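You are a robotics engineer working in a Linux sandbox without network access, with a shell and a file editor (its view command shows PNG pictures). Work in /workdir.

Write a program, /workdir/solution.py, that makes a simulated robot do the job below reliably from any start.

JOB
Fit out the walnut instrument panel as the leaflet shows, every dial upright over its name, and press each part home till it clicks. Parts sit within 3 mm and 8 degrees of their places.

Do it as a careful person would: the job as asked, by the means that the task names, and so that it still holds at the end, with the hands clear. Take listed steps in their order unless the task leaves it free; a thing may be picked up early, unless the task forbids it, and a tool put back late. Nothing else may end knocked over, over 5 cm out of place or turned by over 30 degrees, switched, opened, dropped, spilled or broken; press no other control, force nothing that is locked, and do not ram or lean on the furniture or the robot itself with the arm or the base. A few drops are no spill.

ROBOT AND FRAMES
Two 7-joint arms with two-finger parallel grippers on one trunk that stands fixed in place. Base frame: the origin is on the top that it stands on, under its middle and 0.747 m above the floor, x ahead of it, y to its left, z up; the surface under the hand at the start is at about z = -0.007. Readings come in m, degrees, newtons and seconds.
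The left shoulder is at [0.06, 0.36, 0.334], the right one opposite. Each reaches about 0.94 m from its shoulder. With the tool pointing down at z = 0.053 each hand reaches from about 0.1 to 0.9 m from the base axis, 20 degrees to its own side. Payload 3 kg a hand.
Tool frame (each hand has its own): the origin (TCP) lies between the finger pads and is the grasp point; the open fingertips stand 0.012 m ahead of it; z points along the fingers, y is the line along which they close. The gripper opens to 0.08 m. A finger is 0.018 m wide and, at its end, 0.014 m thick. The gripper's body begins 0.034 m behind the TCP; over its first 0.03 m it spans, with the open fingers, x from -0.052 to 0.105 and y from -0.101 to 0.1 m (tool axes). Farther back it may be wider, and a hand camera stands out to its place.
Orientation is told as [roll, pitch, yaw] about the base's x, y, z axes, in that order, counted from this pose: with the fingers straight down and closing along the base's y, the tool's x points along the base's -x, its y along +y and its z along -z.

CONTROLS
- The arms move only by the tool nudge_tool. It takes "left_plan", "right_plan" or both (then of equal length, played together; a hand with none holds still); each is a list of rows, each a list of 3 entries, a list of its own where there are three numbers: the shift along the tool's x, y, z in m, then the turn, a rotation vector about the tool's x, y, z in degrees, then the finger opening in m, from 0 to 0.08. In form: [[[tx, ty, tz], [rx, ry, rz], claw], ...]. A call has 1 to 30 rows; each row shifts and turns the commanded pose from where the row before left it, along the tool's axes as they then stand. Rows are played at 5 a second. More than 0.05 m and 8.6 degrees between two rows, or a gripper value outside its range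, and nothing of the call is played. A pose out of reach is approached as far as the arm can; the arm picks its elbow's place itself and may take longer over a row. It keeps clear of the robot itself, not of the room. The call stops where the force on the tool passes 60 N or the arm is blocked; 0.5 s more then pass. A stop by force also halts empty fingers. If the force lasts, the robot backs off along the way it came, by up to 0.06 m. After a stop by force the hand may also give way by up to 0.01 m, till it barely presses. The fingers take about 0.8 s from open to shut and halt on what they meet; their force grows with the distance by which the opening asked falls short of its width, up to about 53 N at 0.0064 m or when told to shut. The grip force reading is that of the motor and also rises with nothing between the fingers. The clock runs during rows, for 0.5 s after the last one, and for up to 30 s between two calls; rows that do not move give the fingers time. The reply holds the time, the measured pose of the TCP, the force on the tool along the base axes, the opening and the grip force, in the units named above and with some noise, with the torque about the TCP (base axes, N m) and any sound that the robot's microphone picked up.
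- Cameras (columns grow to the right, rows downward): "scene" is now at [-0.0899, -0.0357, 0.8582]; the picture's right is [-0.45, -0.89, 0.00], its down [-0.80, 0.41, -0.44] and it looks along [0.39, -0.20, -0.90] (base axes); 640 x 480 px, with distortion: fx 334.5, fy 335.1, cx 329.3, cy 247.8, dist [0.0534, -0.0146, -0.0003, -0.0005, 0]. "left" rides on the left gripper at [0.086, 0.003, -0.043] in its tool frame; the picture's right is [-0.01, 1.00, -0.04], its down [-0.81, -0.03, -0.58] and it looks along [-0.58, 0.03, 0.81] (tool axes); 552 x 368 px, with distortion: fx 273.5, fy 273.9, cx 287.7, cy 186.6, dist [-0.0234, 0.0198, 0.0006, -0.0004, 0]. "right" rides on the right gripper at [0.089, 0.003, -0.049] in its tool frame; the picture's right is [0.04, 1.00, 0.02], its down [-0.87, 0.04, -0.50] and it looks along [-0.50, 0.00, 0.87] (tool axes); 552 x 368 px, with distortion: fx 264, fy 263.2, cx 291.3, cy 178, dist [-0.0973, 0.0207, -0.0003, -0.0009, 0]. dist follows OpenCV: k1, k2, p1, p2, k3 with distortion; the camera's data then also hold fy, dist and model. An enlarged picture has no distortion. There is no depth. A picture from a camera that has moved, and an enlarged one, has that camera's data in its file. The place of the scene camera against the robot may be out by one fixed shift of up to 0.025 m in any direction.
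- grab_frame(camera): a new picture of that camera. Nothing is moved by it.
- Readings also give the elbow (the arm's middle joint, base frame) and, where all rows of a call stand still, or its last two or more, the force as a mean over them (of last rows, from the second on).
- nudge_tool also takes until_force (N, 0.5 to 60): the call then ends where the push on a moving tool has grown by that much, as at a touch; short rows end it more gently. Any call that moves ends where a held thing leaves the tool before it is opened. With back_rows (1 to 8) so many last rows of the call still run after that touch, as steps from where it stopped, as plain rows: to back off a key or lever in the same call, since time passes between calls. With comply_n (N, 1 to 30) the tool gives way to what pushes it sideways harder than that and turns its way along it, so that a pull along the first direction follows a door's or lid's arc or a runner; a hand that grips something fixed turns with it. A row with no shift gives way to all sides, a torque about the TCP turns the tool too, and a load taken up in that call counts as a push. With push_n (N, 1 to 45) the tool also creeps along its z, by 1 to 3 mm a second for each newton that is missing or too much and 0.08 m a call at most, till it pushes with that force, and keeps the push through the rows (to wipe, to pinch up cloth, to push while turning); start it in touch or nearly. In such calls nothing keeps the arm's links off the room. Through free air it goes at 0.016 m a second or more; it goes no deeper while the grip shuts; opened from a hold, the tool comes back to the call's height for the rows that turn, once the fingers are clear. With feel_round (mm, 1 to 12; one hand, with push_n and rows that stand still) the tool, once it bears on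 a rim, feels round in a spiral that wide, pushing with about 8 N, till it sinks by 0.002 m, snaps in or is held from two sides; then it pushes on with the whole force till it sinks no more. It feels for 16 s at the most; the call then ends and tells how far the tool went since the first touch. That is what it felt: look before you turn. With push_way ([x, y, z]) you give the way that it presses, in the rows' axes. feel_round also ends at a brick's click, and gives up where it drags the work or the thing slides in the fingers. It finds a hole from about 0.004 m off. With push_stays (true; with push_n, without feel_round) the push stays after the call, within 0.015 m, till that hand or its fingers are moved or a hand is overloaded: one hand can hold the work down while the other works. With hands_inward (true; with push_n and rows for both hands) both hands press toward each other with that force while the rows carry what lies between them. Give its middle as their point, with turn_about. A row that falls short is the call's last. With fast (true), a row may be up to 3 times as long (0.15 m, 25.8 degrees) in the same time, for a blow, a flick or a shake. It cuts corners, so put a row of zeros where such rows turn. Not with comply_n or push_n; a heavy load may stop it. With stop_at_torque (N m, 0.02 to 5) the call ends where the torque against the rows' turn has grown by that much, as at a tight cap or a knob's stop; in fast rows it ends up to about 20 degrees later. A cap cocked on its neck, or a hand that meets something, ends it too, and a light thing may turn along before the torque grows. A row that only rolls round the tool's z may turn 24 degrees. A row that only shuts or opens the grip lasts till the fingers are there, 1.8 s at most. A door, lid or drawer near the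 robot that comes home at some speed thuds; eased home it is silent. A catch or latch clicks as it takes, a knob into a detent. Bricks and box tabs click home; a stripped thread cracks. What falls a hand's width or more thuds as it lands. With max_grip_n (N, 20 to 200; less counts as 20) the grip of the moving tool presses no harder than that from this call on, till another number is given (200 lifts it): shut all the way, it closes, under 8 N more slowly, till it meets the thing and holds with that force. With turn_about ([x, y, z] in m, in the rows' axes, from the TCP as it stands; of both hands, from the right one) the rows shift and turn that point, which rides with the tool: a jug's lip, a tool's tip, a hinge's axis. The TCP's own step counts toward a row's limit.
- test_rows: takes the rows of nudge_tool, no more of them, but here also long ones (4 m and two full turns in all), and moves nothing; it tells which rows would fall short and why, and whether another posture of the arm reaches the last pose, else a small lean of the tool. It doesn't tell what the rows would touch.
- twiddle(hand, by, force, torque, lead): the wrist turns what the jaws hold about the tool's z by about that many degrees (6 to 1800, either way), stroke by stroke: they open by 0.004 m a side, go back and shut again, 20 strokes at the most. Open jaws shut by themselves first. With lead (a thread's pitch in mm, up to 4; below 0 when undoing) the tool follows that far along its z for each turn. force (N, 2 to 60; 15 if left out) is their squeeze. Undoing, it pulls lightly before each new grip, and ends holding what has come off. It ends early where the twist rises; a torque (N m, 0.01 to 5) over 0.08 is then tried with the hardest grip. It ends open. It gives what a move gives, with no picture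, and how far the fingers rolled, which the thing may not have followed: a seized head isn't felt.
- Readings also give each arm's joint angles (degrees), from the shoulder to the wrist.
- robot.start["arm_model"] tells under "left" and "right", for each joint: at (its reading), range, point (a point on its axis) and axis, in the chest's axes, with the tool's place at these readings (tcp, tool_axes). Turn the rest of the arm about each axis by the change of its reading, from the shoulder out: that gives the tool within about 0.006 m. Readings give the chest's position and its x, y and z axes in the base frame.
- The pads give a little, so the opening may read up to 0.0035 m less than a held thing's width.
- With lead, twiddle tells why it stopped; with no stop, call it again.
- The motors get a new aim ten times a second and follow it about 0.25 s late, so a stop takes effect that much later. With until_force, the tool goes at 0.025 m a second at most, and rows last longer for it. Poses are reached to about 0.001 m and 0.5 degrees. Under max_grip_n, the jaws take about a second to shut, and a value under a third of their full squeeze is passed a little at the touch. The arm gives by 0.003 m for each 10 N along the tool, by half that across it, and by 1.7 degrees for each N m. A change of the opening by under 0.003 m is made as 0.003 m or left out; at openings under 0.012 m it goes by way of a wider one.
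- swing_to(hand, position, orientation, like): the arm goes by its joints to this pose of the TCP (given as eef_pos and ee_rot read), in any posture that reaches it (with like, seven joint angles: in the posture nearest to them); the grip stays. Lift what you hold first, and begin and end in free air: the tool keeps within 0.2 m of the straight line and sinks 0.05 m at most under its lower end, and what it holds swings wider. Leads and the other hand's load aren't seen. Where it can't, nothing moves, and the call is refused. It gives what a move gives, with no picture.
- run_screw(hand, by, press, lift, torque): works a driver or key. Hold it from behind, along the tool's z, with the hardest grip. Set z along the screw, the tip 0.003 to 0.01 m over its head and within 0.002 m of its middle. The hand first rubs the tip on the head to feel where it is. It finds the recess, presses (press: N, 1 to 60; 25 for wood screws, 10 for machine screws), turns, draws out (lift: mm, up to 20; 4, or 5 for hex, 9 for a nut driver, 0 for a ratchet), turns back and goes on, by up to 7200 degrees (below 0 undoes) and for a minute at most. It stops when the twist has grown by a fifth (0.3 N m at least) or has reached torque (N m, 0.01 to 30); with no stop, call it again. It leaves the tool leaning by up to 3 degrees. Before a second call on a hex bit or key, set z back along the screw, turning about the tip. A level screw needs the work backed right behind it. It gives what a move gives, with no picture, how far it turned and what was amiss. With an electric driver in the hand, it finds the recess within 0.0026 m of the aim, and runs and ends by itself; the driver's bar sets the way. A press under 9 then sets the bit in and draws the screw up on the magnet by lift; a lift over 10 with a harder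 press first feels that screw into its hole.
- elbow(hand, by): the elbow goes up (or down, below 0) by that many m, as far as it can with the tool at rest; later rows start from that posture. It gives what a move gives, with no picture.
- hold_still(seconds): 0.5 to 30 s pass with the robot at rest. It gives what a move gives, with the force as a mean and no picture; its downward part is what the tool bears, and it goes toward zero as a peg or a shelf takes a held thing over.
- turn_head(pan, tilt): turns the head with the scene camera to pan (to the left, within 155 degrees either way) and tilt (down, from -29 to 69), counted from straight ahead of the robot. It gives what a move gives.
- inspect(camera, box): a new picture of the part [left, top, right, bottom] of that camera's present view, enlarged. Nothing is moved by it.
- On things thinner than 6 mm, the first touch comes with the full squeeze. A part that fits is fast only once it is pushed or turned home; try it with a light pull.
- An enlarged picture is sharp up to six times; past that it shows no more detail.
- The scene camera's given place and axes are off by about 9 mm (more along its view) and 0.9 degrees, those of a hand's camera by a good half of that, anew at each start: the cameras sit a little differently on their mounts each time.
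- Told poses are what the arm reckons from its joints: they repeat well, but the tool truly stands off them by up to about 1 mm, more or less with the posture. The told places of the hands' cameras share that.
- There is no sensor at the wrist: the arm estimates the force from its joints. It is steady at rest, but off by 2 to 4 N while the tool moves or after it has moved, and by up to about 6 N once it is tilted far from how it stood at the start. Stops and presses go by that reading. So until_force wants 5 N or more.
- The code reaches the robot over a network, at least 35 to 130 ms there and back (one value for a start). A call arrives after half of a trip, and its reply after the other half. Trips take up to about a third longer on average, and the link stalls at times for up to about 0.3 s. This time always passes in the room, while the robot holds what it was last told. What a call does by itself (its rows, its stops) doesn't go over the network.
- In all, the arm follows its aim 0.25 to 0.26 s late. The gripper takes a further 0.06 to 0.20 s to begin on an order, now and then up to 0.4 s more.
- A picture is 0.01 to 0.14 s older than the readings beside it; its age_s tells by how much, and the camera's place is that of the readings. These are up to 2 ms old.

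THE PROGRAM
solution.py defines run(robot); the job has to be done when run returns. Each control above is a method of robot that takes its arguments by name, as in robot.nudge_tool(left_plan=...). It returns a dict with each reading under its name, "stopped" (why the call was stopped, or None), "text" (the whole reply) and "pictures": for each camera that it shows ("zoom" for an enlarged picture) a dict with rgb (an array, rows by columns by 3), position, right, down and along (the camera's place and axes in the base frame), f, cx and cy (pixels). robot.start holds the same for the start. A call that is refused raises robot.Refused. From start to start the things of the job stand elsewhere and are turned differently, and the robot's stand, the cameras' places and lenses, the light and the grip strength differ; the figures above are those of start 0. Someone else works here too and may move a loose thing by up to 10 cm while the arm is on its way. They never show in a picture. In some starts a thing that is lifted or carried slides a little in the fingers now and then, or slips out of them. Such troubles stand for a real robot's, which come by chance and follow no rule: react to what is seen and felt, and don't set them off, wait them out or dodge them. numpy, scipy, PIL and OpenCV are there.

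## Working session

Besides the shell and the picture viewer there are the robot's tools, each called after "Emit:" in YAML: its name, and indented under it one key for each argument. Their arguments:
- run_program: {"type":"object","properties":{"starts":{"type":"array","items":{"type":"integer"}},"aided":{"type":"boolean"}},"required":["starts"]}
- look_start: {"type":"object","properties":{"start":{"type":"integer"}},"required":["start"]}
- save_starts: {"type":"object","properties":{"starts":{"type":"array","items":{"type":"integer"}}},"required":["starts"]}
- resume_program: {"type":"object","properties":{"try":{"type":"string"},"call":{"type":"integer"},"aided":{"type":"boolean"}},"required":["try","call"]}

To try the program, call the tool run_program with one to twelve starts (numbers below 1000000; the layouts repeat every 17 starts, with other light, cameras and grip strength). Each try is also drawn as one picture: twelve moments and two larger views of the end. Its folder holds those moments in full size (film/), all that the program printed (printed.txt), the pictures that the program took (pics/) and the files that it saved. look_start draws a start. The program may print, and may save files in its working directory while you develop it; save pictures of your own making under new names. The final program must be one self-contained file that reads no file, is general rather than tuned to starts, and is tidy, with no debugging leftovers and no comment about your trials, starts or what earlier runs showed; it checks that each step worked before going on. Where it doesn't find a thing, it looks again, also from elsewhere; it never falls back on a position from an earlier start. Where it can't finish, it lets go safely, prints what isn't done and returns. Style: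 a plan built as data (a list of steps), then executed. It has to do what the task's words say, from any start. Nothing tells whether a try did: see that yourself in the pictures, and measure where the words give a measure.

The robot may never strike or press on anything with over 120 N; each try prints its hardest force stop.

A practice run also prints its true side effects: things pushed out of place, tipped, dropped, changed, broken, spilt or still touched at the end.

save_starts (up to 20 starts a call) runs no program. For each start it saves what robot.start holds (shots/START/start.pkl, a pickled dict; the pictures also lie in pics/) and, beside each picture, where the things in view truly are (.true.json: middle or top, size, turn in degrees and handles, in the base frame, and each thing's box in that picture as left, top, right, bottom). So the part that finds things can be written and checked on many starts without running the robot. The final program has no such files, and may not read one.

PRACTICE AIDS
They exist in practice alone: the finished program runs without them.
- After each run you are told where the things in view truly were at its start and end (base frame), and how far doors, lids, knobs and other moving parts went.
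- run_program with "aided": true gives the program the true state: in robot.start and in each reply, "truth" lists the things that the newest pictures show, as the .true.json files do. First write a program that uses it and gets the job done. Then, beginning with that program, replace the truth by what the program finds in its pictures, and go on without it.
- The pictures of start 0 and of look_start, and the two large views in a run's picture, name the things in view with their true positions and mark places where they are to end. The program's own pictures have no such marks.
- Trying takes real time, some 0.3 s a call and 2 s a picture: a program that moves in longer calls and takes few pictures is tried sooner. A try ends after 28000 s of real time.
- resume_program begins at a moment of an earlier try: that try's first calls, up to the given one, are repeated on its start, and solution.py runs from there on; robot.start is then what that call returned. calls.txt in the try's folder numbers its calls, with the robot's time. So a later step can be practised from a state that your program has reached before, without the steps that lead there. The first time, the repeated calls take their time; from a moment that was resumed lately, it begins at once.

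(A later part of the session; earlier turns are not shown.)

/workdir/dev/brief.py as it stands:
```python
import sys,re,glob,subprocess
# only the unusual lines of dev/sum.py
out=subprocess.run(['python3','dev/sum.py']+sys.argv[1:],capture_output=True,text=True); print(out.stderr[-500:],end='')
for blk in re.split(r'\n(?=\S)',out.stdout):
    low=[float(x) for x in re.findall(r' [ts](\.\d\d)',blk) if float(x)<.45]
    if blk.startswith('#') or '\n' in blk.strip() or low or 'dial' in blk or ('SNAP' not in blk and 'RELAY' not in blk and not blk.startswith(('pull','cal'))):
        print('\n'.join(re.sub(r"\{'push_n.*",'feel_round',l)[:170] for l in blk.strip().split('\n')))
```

Emit:
run_program:
  starts: [27,28,29,30]
  aided: true

```text
start 27: the program crashed; ended at 163 s after 96 calls; force stops 0; side effects: none; picture: runs/037_start27/film.png
truly, at the start (base frame, m): cream choke pull middle [0.572, 0.07, 0.022], turned 1.0 degrees; fuel gauge middle [0.35, 0.193, 0.011], turned -88.0 degrees; oil gauge middle [0.192, 0.155, 0.014], turned -123.0 degrees; dash clock middle [0.214, 0.078, 0.018], turned -101.0 degrees; water gauge middle [0.312, 0.079, 0.012], turned -105.0 degrees; volt gauge middle [0.465, 0.101, 0.016], turned -50.0 degrees; green warning jewel middle [0.214, -0.532, 0.015], turned -105.0 degrees; red warning jewel middle [0.189, -0.481, 0.015], turned 81.0 degrees; blue warning jewel middle [0.203, -0.573, 0.015], turned -105.0 degrees; yellow warning jewel middle [0.178, -0.522, 0.015], turned -105.0 degrees; orange warning jewel middle [0.167, -0.563, 0.015], turned -156.0 degrees; green warning jewel middle [0.226, -0.491, 0.015], turned 53.0 degrees; black dash rocker middle [0.374, -0.462, 0.007], turned -110.0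 degrees; red dash rocker middle [0.352, -0.561, 0.007], turned -48.0 degrees; black dash rocker middle [0.384, -0.614, 0.007], turned -85.0 degrees; black dash rocker middle [0.435, -0.508, 0.007], turned -98.0 degrees
truly, at the end (base frame, m): cream choke pull middle [0.572, 0.07, 0.022], turned 1.0 degrees; fuel gauge middle [0.35, 0.193, 0.011], turned -88.0 degrees; oil gauge middle [0.192, 0.155, 0.014], turned -123.0 degrees; dash clock middle [0.214, 0.078, 0.018], turned -101.0 degrees; water gauge middle [0.312, 0.079, 0.012], turned -105.0 degrees; volt gauge middle [0.465, 0.101, 0.016], turned -50.0 degrees; green warning jewel middle [0.214, -0.532, 0.015], turned -105.0 degrees; red warning jewel middle [0.189, -0.481, 0.015], turned 81.0 degrees; blue warning jewel middle [0.203, -0.573, 0.015], turned -105.0 degrees; yellow warning jewel middle [0.178, -0.522, 0.015], turned -105.0 degrees; orange warning jewel middle [0.167, -0.563, 0.015], turned -156.0 degrees; green warning jewel middle [0.226, -0.491, 0.015], turned 53.0 degrees; black dash rocker middle [0.374, -0.462, 0.007], turned -110.0 degrees; red dash rocker middle [0.352, -0.561, 0.007], turned -48.0 degrees; black dash rocker middle [0.384, -0.614, 0.007], turned -85.0 degrees; black dash rocker middle [0.435, -0.508, 0.007], turned -98.0 degrees
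Traceback (most recent call last):
  File "solution.py", line 1816, in run
    execute(plan, fitter, robot.Refused)
    ~~~~~~~^^^^^^^^^^^^^^^^^^^^^^^^^^^^^
  File "solution.py", line 1895, in execute
    for stage in sorted({s.stage for s in plan}): _old([s for s in plan if s.stage==stage],fitter,refused)
                                                  ~~~~^^^^^^^^^^^^^^^^^^^^^^^^^^^^^^^^^^^^^^^^^^^^^^^^^^^^
  File "solution.py", line 1806, in execute
    step.action(fitter, *step.arguments)
    ~~~~~~~~~~~^^^^^^^^^^^^^^^^^^^^^^^^^
  File "solution.py", line 1947, in _fit
    try: _old_fit(F,kind,seat)
         ~~~~~~~~^^^^^^^^^^^^^
  File "solution.py", line 1760, in fit
    if self.transfer(handling, seat if direct else None):
       ~~~~~~~~~~~~~^^^^^^^^^^^^^^^^^^^^^^^^^^^^^^^^^^^^
  File "solution.py", line 1729, in transfer
    handling.take()
    ~~~~~~~~~~~~~^^
  File "solution.py", line 1833, in new
    r=old(*a,**k)
  File "solution.py", line 1833, in new
    r=old(*a,**k)
  File "solution.py", line 1581, in take
    if located(part, self.panel.scale, views[-1:], (5, 5, 0))[1] < 0.25:
       ~~~~~~~^^^^^^^^^^^^^^^^^^^^^^^^^^^^^^^^^^^^^^^^^^^^^^^
  File "solution.py", line 903, in located
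    pose, share = measure(kind.head, part.pose, scale, views, (*reach, 0, 0, 10 * (kind.symmetry == 180)))
                  ~~~~~~~^^^^^^^^^^^^^^^^^^^^^^^^^^^^^^^^^^^^^^^^^^^^^^^^^^^^^^^^^^^^^^^^^^^^^^^^^^^^^^^^^
  File "solution.py", line 1834, in new
    if after: after(r,*a,**k)
              ~~~~~^^^^^^^^^^
  File "solution.py", line 1871, in _measured
    pickle.dump(dict(_CTX,guess=guess,scale=scale,views=[v.__dict__ for v in view],reach=reach,frame=frame,result=r),_M); _M.flush()
    ~~~~~~~~~~~^^^^^^^^^^^^^^^^^^^^^^^^^^^^^^^^^^^^^^^^^^^^^^^^^^^^^^^^^^^^^^^^^^^^^^^^^^^^^^^^^^^^^^^^^^^^^^^^^^^^^^^^^
_pickle.PicklingError: Can't pickle <class '<run_path>.Kind'>: import of module '<run_path>' failed

start 28: the program crashed; ended at 155 s after 90 calls; force stops 0; side effects: none; picture: runs/037_start28/film.png
truly, at the start (base frame, m): cream choke pull middle [0.611, -0.031, 0.028], turned 34.0 degrees; fuel gauge middle [0.467, 0.027, 0.016], turned -49.0 degrees; oil gauge middle [0.42, 0.126, 0.02], turned -85.0 degrees; volt gauge middle [0.382, 0.003, 0.022], turned -52.0 degrees; green warning jewel middle [0.226, -0.659, 0.021], turned 173.0 degrees; red warning jewel middle [0.179, -0.609, 0.021], turned -158.0 degrees; blue warning jewel middle [0.169, -0.648, 0.021], turned -178.0 degrees; yellow warning jewel middle [0.252, -0.694, 0.021], turned 79.0 degrees; orange warning jewel middle [0.195, -0.682, 0.021], turned -74.0 degrees; green warning jewel middle [0.221, -0.717, 0.021], turned -152.0 degrees; black dash rocker middle [0.337, -0.57, 0.013], turned -109.0 degrees; red dash rocker middle [0.418, -0.572, 0.013], turned -102.0 degrees; black dash rocker middle [0.403, -0.698, 0.013], turned -109.0 degrees; black dash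 rocker middle [0.48, -0.59, 0.013], turned -78.0 degrees; chrome choke ferrule middle [0.58, 0.026, 0.031], turned 51.0 degrees; fluted dash knob middle [0.527, -0.517, 0.005], turned -101.0 degrees
truly, at the end (base frame, m): cream choke pull middle [0.611, -0.031, 0.028], turned 34.0 degrees; fuel gauge middle [0.467, 0.027, 0.016], turned -49.0 degrees; oil gauge middle [0.42, 0.126, 0.02], turned -85.0 degrees; dash clock middle [0.205, 0.01, 0.024], turned -76.0 degrees; water gauge middle [0.253, 0.088, 0.018], turned -112.0 degrees; volt gauge middle [0.382, 0.003, 0.022], turned -52.0 degrees; green warning jewel middle [0.226, -0.659, 0.021], turned 173.0 degrees; red warning jewel middle [0.179, -0.609, 0.021], turned -158.0 degrees; blue warning jewel middle [0.169, -0.648, 0.021], turned -178.0 degrees; yellow warning jewel middle [0.252, -0.694, 0.021], turned 79.0 degrees; orange warning jewel middle [0.195, -0.682, 0.021], turned -74.0 degrees; green warning jewel middle [0.221, -0.717, 0.021], turned -152.0 degrees; black dash rocker middle [0.337, -0.57, 0.013], turned -109.0 degrees; red dash rocker middle [0.418, -0.572, 0.013], turned -102.0 degrees; black dash rocker middle [0.403, -0.698, 0.013], turned -109.0 degrees; black dash rocker middle [0.48, -0.59, 0.013], turned -78.0 degrees
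Traceback (most recent call last):
  File "solution.py", line 1816, in run
    execute(plan, fitter, robot.Refused)
    ~~~~~~~^^^^^^^^^^^^^^^^^^^^^^^^^^^^^
  File "solution.py", line 1895, in execute
    for stage in sorted({s.stage for s in plan}): _old([s for s in plan if s.stage==stage],fitter,refused)
                                                  ~~~~^^^^^^^^^^^^^^^^^^^^^^^^^^^^^^^^^^^^^^^^^^^^^^^^^^^^
  File "solution.py", line 1806, in execute
    step.action(fitter, *step.arguments)
    ~~~~~~~~~~~^^^^^^^^^^^^^^^^^^^^^^^^^
  File "solution.py", line 1947, in _fit
    try: _old_fit(F,kind,seat)
         ~~~~~~~~^^^^^^^^^^^^^
  File "solution.py", line 1760, in fit
    if self.transfer(handling, seat if direct else None):
       ~~~~~~~~~~~~~^^^^^^^^^^^^^^^^^^^^^^^^^^^^^^^^^^^^
  File "solution.py", line 1729, in transfer
    handling.take()
    ~~~~~~~~~~~~~^^
  File "solution.py", line 1833, in new
    r=old(*a,**k)
  File "solution.py", line 1833, in new
    r=old(*a,**k)
  File "solution.py", line 1581, in take
    if located(part, self.panel.scale, views[-1:], (5, 5, 0))[1] < 0.25:
       ~~~~~~~^^^^^^^^^^^^^^^^^^^^^^^^^^^^^^^^^^^^^^^^^^^^^^^
  File "solution.py", line 903, in located
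    pose, share = measure(kind.head, part.pose, scale, views, (*reach, 0, 0, 10 * (kind.symmetry == 180)))
                  ~~~~~~~^^^^^^^^^^^^^^^^^^^^^^^^^^^^^^^^^^^^^^^^^^^^^^^^^^^^^^^^^^^^^^^^^^^^^^^^^^^^^^^^^
  File "solution.py", line 1834, in new
    if after: after(r,*a,**k)
              ~~~~~^^^^^^^^^^
  File "solution.py", line 1871, in _measured
    pickle.dump(dict(_CTX,guess=guess,scale=scale,views=[v.__dict__ for v in view],reach=reach,frame=frame,result=r),_M); _M.flush()
    ~~~~~~~~~~~^^^^^^^^^^^^^^^^^^^^^^^^^^^^^^^^^^^^^^^^^^^^^^^^^^^^^^^^^^^^^^^^^^^^^^^^^^^^^^^^^^^^^^^^^^^^^^^^^^^^^^^^^
_pickle.PicklingError: Can't pickle <class '<run_path>.Kind'>: import of module '<run_path>' failed

start 29: the program crashed; ended at 166 s after 88 calls; force stops 0; side effects: none; picture: runs/037_start29/film.png
truly, at the start (base frame, m): cream choke pull middle [0.392, 0.41, 0.03], turned -53.0 degrees; fuel gauge middle [0.245, 0.402, 0.018], turned -61.0 degrees; oil gauge middle [0.484, 0.327, 0.022], turned -111.0 degrees; dash clock middle [0.257, 0.306, 0.026], turned -90.0 degrees; water gauge middle [0.498, 0.405, 0.02], turned -106.0 degrees; volt gauge middle [0.383, 0.304, 0.024], turned -65.0 degrees; green warning jewel middle [0.284, -0.409, 0.023], turned 162.0 degrees; red warning jewel middle [0.282, -0.313, 0.023], turned 134.0 degrees; blue warning jewel middle [0.283, -0.361, 0.023], turned 105.0 degrees; yellow warning jewel middle [0.24, -0.362, 0.023], turned 65.0 degrees; orange warning jewel middle [0.24, -0.314, 0.023], turned -121.0 degrees; green warning jewel middle [0.241, -0.41, 0.023], turned 174.0 degrees; black dash rocker middle [0.381, -0.293, 0.014], turned -65.0 degrees; red dash rocker middle [0.438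, -0.38, 0.014], turned -70.0 degrees; black dash rocker middle [0.343, -0.403, 0.014], turned -73.0 degrees; black dash rocker middle [0.568, -0.245, 0.014], turned -90.0 degrees
truly, at the end (base frame, m): fuel gauge middle [0.245, 0.402, 0.018], turned -61.0 degrees; oil gauge middle [0.484, 0.327, 0.022], turned -111.0 degrees; dash clock middle [0.257, 0.306, 0.026], turned -90.0 degrees; water gauge middle [0.498, 0.405, 0.02], turned -106.0 degrees; volt gauge middle [0.383, 0.304, 0.024], turned -65.0 degrees; red dash rocker middle [0.438, -0.38, 0.014], turned -70.0 degrees; black dash rocker middle [0.568, -0.245, 0.014], turned -90.0 degrees; chrome choke ferrule middle [0.356, 0.387, 0.034], turned 12.0 degrees; fluted dash knob middle [0.541, -0.302, 0.006], turned -71.0 degrees; fluted dash knob middle [0.514, -0.357, 0.006], turned -97.0 degrees; choke block middle [0.374, 0.398, 0.018], turned 33.0 degrees; stone chip aerosol middle [0.257, 0.586, 0.094], turned -156.0 degrees; road spring middle [0.437, 0.6, 0.124], turned 170.0 degrees; wire spool middle [0.646, 0.506, 0.022], turned 99.0 degrees
Traceback (most recent call last):
  File "solution.py", line 1816, in run
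    execute(plan, fitter, robot.Refused)
    ~~~~~~~^^^^^^^^^^^^^^^^^^^^^^^^^^^^^
  File "solution.py", line 1895, in execute
    for stage in sorted({s.stage for s in plan}): _old([s for s in plan if s.stage==stage],fitter,refused)
                                                  ~~~~^^^^^^^^^^^^^^^^^^^^^^^^^^^^^^^^^^^^^^^^^^^^^^^^^^^^
  File "solution.py", line 1806, in execute
    step.action(fitter, *step.arguments)
    ~~~~~~~~~~~^^^^^^^^^^^^^^^^^^^^^^^^^
  File "solution.py", line 1947, in _fit
    try: _old_fit(F,kind,seat)
         ~~~~~~~~^^^^^^^^^^^^^
  File "solution.py", line 1760, in fit
    if self.transfer(handling, seat if direct else None):
       ~~~~~~~~~~~~~^^^^^^^^^^^^^^^^^^^^^^^^^^^^^^^^^^^^
  File "solution.py", line 1729, in transfer
    handling.take()
    ~~~~~~~~~~~~~^^
  File "solution.py", line 1833, in new
    r=old(*a,**k)
  File "solution.py", line 1833, in new
    r=old(*a,**k)
  File "solution.py", line 1581, in take
    if located(part, self.panel.scale, views[-1:], (5, 5, 0))[1] < 0.25:
       ~~~~~~~^^^^^^^^^^^^^^^^^^^^^^^^^^^^^^^^^^^^^^^^^^^^^^^
  File "solution.py", line 903, in located
    pose, share = measure(kind.head, part.pose, scale, views, (*reach, 0, 0, 10 * (kind.symmetry == 180)))
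                  ~~~~~~~^^^^^^^^^^^^^^^^^^^^^^^^^^^^^^^^^^^^^^^^^^^^^^^^^^^^^^^^^^^^^^^^^^^^^^^^^^^^^^^^^
  File "solution.py", line 1834, in new
    if after: after(r,*a,**k)
              ~~~~~^^^^^^^^^^
  File "solution.py", line 1871, in _measured
    pickle.dump(dict(_CTX,guess=guess,scale=scale,views=[v.__dict__ for v in view],reach=reach,frame=frame,result=r),_M); _M.flush()
    ~~~~~~~~~~~^^^^^^^^^^^^^^^^^^^^^^^^^^^^^^^^^^^^^^^^^^^^^^^^^^^^^^^^^^^^^^^^^^^^^^^^^^^^^^^^^^^^^^^^^^^^^^^^^^^^^^^^^
_pickle.PicklingError: Can't pickle <class '<run_path>.Kind'>: import of module '<run_path>' failed

start 30: the program crashed; ended at 149 s after 87 calls; force stops 0; side effects: none; picture: runs/037_start30/film.png
truly, at the start (base frame, m): cream choke pull middle [0.357, 0.117, 0.023], turned 3.0 degrees; fuel gauge middle [0.362, 0.265, 0.011], turned -62.0 degrees; oil gauge middle [0.479, 0.266, 0.015], turned -110.0 degrees; dash clock middle [0.276, 0.151, 0.019], turned -94.0 degrees; water gauge middle [0.197, 0.221, 0.013], turned -90.0 degrees; volt gauge middle [0.534, 0.099, 0.017], turned -74.0 degrees; green warning jewel middle [0.306, -0.527, 0.016], turned 179.0 degrees; red warning jewel middle [0.305, -0.629, 0.016], turned -72.0 degrees; blue warning jewel middle [0.343, -0.612, 0.016], turned 121.0 degrees; yellow warning jewel middle [0.286, -0.586, 0.016], turned -91.0 degrees; orange warning jewel middle [0.324, -0.569, 0.016], turned 145.0 degrees; green warning jewel middle [0.268, -0.543, 0.016], turned 52.0 degrees; black dash rocker middle [0.389, -0.467, 0.007], turned -71.0 degrees; red dash rocker middle [0.424, -0.574, 0.007], turned -124.0 degrees; black dash rocker middle [0.396, -0.521, 0.007], turned -88.0 degrees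; black dash rocker middle [0.542, -0.454, 0.007], turned -111.0 degrees
truly, at the end (base frame, m): cream choke pull middle [0.357, 0.117, 0.023], turned 3.0 degrees; fuel gauge middle [0.362, 0.265, 0.011], turned -62.0 degrees; oil gauge middle [0.479, 0.266, 0.015], turned -110.0 degrees; dash clock middle [0.276, 0.151, 0.019], turned -94.0 degrees; water gauge middle [0.197, 0.221, 0.013], turned -90.0 degrees; volt gauge middle [0.534, 0.099, 0.017], turned -74.0 degrees; green warning jewel middle [0.306, -0.527, 0.016], turned 179.0 degrees; red warning jewel middle [0.305, -0.629, 0.016], turned -72.0 degrees; blue warning jewel middle [0.343, -0.612, 0.016], turned 121.0 degrees; yellow warning jewel middle [0.286, -0.586, 0.016], turned -91.0 degrees; orange warning jewel middle [0.324, -0.569, 0.016], turned 145.0 degrees; green warning jewel middle [0.268, -0.543, 0.016], turned 52.0 degrees; black dash rocker middle [0.389, -0.467, 0.007], turned -71.0 degrees; red dash rocker middle [0.424, -0.574, 0.007], turned -124.0 degrees; black dash rocker middle [0.396, -0.521, 0.007], turned -88.0 degrees; black dash rocker middle [0.542, -0.454, 0.007], turned -111.0 degrees
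Traceback (most recent call last):
  File "solution.py", line 1816, in run
    execute(plan, fitter, robot.Refused)
    ~~~~~~~^^^^^^^^^^^^^^^^^^^^^^^^^^^^^
  File "solution.py", line 1895, in execute
    for stage in sorted({s.stage for s in plan}): _old([s for s in plan if s.stage==stage],fitter,refused)
                                                  ~~~~^^^^^^^^^^^^^^^^^^^^^^^^^^^^^^^^^^^^^^^^^^^^^^^^^^^^
  File "solution.py", line 1806, in execute
    step.action(fitter, *step.arguments)
    ~~~~~~~~~~~^^^^^^^^^^^^^^^^^^^^^^^^^
  File "solution.py", line 1947, in _fit
    try: _old_fit(F,kind,seat)
         ~~~~~~~~^^^^^^^^^^^^^
  File "solution.py", line 1760, in fit
    if self.transfer(handling, seat if direct else None):
       ~~~~~~~~~~~~~^^^^^^^^^^^^^^^^^^^^^^^^^^^^^^^^^^^^
  File "solution.py", line 1729, in transfer
    handling.take()
    ~~~~~~~~~~~~~^^
  File "solution.py", line 1833, in new
    r=old(*a,**k)
  File "solution.py", line 1833, in new
    r=old(*a,**k)
  File "solution.py", line 1581, in take
    if located(part, self.panel.scale, views[-1:], (5, 5, 0))[1] < 0.25:
       ~~~~~~~^^^^^^^^^^^^^^^^^^^^^^^^^^^^^^^^^^^^^^^^^^^^^^^
  File "solution.py", line 903, in located
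    pose, share = measure(kind.head, part.pose, scale, views, (*reach, 0, 0, 10 * (kind.symmetry == 180)))
                  ~~~~~~~^^^^^^^^^^^^^^^^^^^^^^^^^^^^^^^^^^^^^^^^^^^^^^^^^^^^^^^^^^^^^^^^^^^^^^^^^^^^^^^^^
  File "solution.py", line 1834, in new
    if after: after(r,*a,**k)
              ~~~~~^^^^^^^^^^
  File "solution.py", line 1871, in _measured
    pickle.dump(dict(_CTX,guess=guess,scale=scale,views=[v.__dict__ for v in view],reach=reach,frame=frame,result=r),_M); _M.flush()
    ~~~~~~~~~~~^^^^^^^^^^^^^^^^^^^^^^^^^^^^^^^^^^^^^^^^^^^^^^^^^^^^^^^^^^^^^^^^^^^^^^^^^^^^^^^^^^^^^^^^^^^^^^^^^^^^^^^^^
_pickle.PicklingError: Can't pickle <class '<run_path>.Kind'>: import of module '<run_path>' failed
```

```bash
cd /workdir && python3 dev/brief.py | grep -v "DROPPED\|left the tool\|feel_round" | cut -c1-140
```

```text
# runs/037_start27
fuel -152 L c0.6 g45/0 t.82
# runs/037_start28
fuel -152 L c0.2 g45/0 t.82
# runs/037_start29
fuel -152 R c5.3 g15/35 t.76
# runs/037_start30
fuel -152 L c0.7 g45/8 t.81
```

```bash
cd /workdir && ls dev dev/src && wc -l dev/src/*.py && cat dev/build.sh && cat dev/x13.py && cat dev/sab.py && cat dev/log.py && cat dev/x12.py
```

```text
dev:
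base.py
brief.py
build.sh
ed.py
lib.py
log.py
mont.py
press.py
resume.py
sab.py
src
sum.py
t1.py
t10.py
t11.py
t12.py
t13.py
t14.py
t15.py
t2.py
t20.py
t21.py
t22.py
t23.py
t24.py
t25.py
t3.py
t4.py
t5.py
t6.py
t7.py
t8.py
t9.py
x1.py
x10.py
x11.py
x12.py
x13.py
x2.py
x3.py
x4.py
x5.py
x6.py
x7.py
x8.py
x9.py

dev/src:
00_head.py
05_shapes.py
10_view.py
15_limb.py
20_arms.py
30_panel.py
32_fit.py
33_search.py
35_stereo.py
40_room.py
50_plan.py
60_place.py
70_job.py
90_run.py
   78 dev/src/00_head.py
  126 dev/src/05_shapes.py
  159 dev/src/10_view.py
   77 dev/src/15_limb.py
  146 dev/src/20_arms.py
  113 dev/src/30_panel.py
  103 dev/src/32_fit.py
  155 dev/src/33_search.py
   58 dev/src/35_stereo.py
  130 dev/src/40_room.py
  189 dev/src/50_plan.py
  170 dev/src/60_place.py
  270 dev/src/70_job.py
   47 dev/src/90_run.py
 1821 total
#!/bin/bash
cd /workdir; cat dev/src/*.py "$@" > solution.py; python3 -m py_compile solution.py && rm -rf __pycache__

# data run: drop parts, photograph them where they truly lie
_D=open('fallen.pkl','wb'); _GONE=[]
_SAB['when']=lambda H: _srng.random()<(0.35 if H.kind.symmetry==360 else 0.6 if 'jewel' in H.kind.name else 0.85); _SAB['late']=24
_old_look=Workplace.look_round
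class _Next(Exception): pass
def _look(W,spot):
    A=W.arms; P=W.panel; kind=_CTX['fitting']
    if np.linalg.norm(A.pose(W.working)[0]-spot)>1e-6: return _old_look(W,spot)
    _CTX.pop('kind',0)
    name=min(HANDS,key=lambda n:abs(apart(spot,A.limb[n].shoulder)-0.35)); u,v,_=P.local(spot); far=[];T=[]
    for du,dv,_ in corners(110,110,0):
        if W.face(name,P.at(u+du,v+dv)*[1,1,0]+0.54*UP,0,P.yaw+90,22):
            far.append(A.enlarged(name,P.at(*(corners(300,300,-40)+[u+du,v+dv,0]).T)).__dict__); T+=_things()
    known=[p.pose[0] for p in [*W.loose,*W.fitted.values()]]+_GONE
    T=[t for t in T if _named(kind,t) and all(apart(np.array(t['centre']),k)>0.008 for k in known)]
    near=[]
    if T:
        c=np.array(T[-1]['centre']); _GONE.append(c); W.fixtures.append(c+arc(kind.length*0.65*MM+0.005,kind.length*0.6*MM)); W.room=W.room_without()
        name=min(HANDS,key=lambda n:abs(apart(c,A.limb[n].shoulder)-0.5))
        for turn,pitch in ((-60,-8),(0,22),(0,48),(60,-8)):
            if W.face(name,c,0.22,bearing(c-A.limb[name].shoulder)+turn,pitch):
                near.append(A.enlarged(name,round_about(c[None],kind.length*0.5*MM+0.02)).__dict__)
                T+=[t for t in _things() if _named(kind,t) and apart(np.array(t['centre']),c)<0.02]
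    _say('   note: fell from',_f(spot,1000,0),{k:T[-1].get(k) for k in ('centre','tilt','yaw')} if T else 'UNSEEN')
    pickle.dump(dict(kind=kind.name,spot=spot,far=far,near=near,truth=T,loose=[(p.kind.name,p.pose) for p in W.loose],fitted=[(k.name,s) for k,s in W.fitted],blocks=[(k.name,p.pose) for k,p in W.blocks.items()]),_D); _D.flush()
    raise _Next
Workplace.look_round=_look
_old_fit=Fitter.fit
def _fit(F,kind,seat):
    _CTX['fitting']=kind
    if kind is PULL: _SAB['when']=lambda H:True
    try: _old_fit(F,kind,seat)
    except _Next: pass
Fitter.fit=_fit

# ======== dev saboteur: lets the held part go in mid carry
_SAB=dict(when=lambda H: False,armed=False); _srng=np.random.default_rng(int(_time.time()))
_patch(Handling,'take',lambda r,H: _SAB.update(armed=_SAB['when'](H)))
_old_play=Arms.play
def _sab_play(A,h,rows,goal=None,**o):
    if _SAB['armed'] and len(rows)>6:
        _SAB['armed']=False; k=int(_srng.integers(3,min(len(rows),_SAB.get('late',16))))
        w=min(A.width(h)+0.02,0.08); rows=(rows+A.rest(h,3))[:k+3]
        _old_play(A,h,rows[:k]+[[a,b,w] for a,b,c in rows[k:]]); _old_play(A,h,A.rest(h,6)); _say('   note: DROPPED at row',k)
        A.reading=dict(A.reading,stopped='the held thing left the tool'); return False
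    return _old_play(A,h,rows,goal,**o)
Arms.play=_sab_play
def _things():
    T=_CTX.get('truth')
    if isinstance(T,dict): T=T.get('things') or sum([v.get('things',[]) if isinstance(v,dict) else v for v in T.values() if isinstance(v,(list,dict))],[])
    return [t for t in T or [] if isinstance(t,dict) and 'foot_top_z' in t and max(t['size'])<0.1]
def _named(kind,t):
    return all(w in t['name'] for w in kind.name.replace('volts','volt').split())


# ======== dev logger
import pickle, time as _time
_LOG=open('log.txt','w'); _M=open('measures.pkl','wb'); _CTX={}
def _say(*a): print(*a,file=_LOG,flush=True)
def _f(v,k=1000,n=1): return '['+' '.join('%.*f'%(n,x*k) for x in np.ravel(v))+']'
def _patch(owner,name,after=None,before=None):
    old=getattr(owner,name) if owner else globals()[name]
    def new(*a,**k):
        if before: before(*a,**k)
        r=old(*a,**k)
        if after: after(r,*a,**k)
        return r
    if owner: setattr(owner,name,new)
    else: globals()[name]=new
def _played(r,A,h,rows,goal=None,**o):
    R=A.reading; p=A.pose(h); extra={k:v for k,v in R.items() if not k.startswith(('left_','right_','left joints','right joints','chest','head','pictures','text','time','stopped','stops','truth'))}
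    _say('   %.1f %s n%d'%(R['time'],h[0],len(rows)),_f(p[0]),_f(tool_angles(p[1]),1,0),'e'+_f(p[0]-goal[0]) if goal else '','F'+_f(A.force(h),1,0),'w%.1f/%.0f'%(A.width(h)*1000,R[h+'_grip_force']),o or '',(R['stopped'] or '').replace('the force on the tool changed by as much as was asked; the commanded pose now li','TOUCH'+' '*100)[:110].strip(),extra or '')
_patch(Arms,'play',_played)
def _unreached(r,A,h,poses):
    if not r:
        t=A.robot.test_rows(**{h+'_plan':[A.row(h,*q) for q in zip([A.aim[h],*poses],poses)]})
        _say('   test_rows: no',h,[str(v)[:260] for k,v in t.items() if 'short' in k])
_patch(Arms,'reaches',_unreached)
class _Spy:
    def __init__(s,r): s._r=r
    def __getattr__(s,n):
        a=getattr(s._r,n)
        if n not in('inspect',): return a
        def f(**k):
            R=a(**k); _CTX['truth']=R.get('truth'); return R
        return f
_old_arms=Arms.__init__
Arms.__init__=lambda A,r: _old_arms(A,_Spy(r))
def _truly(pose):
    T=_CTX.get('truth')
    if isinstance(T,dict): T=T.get('things') or sum([v.get('things',[]) if isinstance(v,dict) else v for v in T.values() if isinstance(v,(list,dict))],[])
    T=[t for t in T or [] if isinstance(t,dict) and 'foot_top_z' in t and max(t['size'])<0.07]
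    if not T: return ''
    t=min(T,key=lambda t:np.linalg.norm(np.r_[t['centre'][:2],t['foot_top_z'][1]]-pose[0]))
    return 'TRUE %s d%s yaw %s/%.0f tilt %s'%(t['name'],_f(np.r_[t['centre'][:2],t['foot_top_z'][1]]-pose[0],1000,0),t.get('yaw'),bearing(pose[1][:,0]),t.get('tilt'))
def _elbow(A,h,t):
    post=A.limb[h].posture(A.aim[h])
    if post is not None and np.linalg.norm(post[0]-A.reading[h+'_elbow'])>t: _say('   elbow off %.2f'%np.linalg.norm(post[0]-A.reading[h+'_elbow']),A.joints(h))
_patch(Arms,'raise_elbow',lambda r,A,h,t:_elbow(A,h,t),_elbow)
def _measured(r,pieces,guess,scale,view,reach,frame=np.eye(3)):
    if 'kind' not in _CTX: return
    _say('   measure',_CTX['stage'],_f((r[0][0]-guess[0])@frame),_f(Rotation.from_matrix(r[0][1]@guess[1].T).as_rotvec(degrees=True)@frame,1),'share %.2f'%r[1],_truly(r[0]))
    pickle.dump(dict(_CTX,guess=guess,scale=scale,views=[v.__dict__ for v in view],reach=reach,frame=frame,result=r),_M); _M.flush()
_patch(None,'measure',_measured)
_patch(None,'dial_turned',lambda r,kind,pose,*a: 'kind' in _CTX and _say('   dial turn %.1f agreement %.2f'%(bearing((pose[1].T@r[0][1])[:,0]),r[1])))
for _n,_v in list(vars(Handling).items()):
    if callable(_v) and _n not in ('__init__','at_pick','over_pick','over_goal','load','in_reach','holds','look_at','steep_over'):
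        def _b(H,*a,_n=_n,**k): _CTX.update(stage=_n,kind=H.kind.name,panel=H.panel.__dict__,goal=H.way.goal); _say('  '+_n)
        _patch(Handling,_n,before=_b)
def _chosen(r,F,kind,seat,*a):
    w=r[0].way; _CTX['seat']=seat; _say('==',kind.name,seat,w.hand,'direct' if r[1] else 'RELAY','cost %.1f'%w.cost,'grip',_f(tool_angles(w.grip[1]),1,0),'spin',w.spin,'from',_f(w.part.pose[0],1000,0),'width %.1f'%(w.width*1000))
_patch(Fitter,'choose',_chosen)
_patch(None,'adjust',lambda r,p,m,v,d: _say('adjust',d,r[1],_f(r[0].origin),'%.2f %.4f'%(r[0].yaw,r[0].scale),[_f(m[h]) for h in HANDS]))
_SV={}
_patch(Workplace,'calibrate',lambda r,W,views,d: _SV.update(views=views))
def _furnished(r,W,points,views):
    pickle.dump(dict(start=dict(W.arms.robot.start),panel=W.panel.__dict__,mounts=W.arms.mount,points=points,fixtures=W.fixtures,loose=[(p.kind.name,p.pose) for p in W.loose],views=[v.__dict__ for v in _SV['views']]),open('survey.pkl','wb'))
    _say('furnished',len(points),len(W.loose))
_patch(Workplace,'furnish',_furnished)
_old_init=Trouble.__init__
def _trouble(self,*a): _old_init(self,*a); _say('!! TROUBLE',*a)
Trouble.__init__=_trouble
_patch(Workplace,'look_round',lambda r,W,s: _say('   looked round',_f(s,1000,0),[(p.kind.name,_f(p.pose[0],1000,0)) for p in W.loose if apart(p.pose[0],s)<0.15],'missing',[k.name for k in W.missing()]),lambda W,s:_CTX.pop('kind',0))

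# dev: go on with later stages whatever happens
def execute(plan, fitter, refused, _old=execute):
    for stage in sorted({s.stage for s in plan}): _old([s for s in plan if s.stage==stage],fitter,refused)
```

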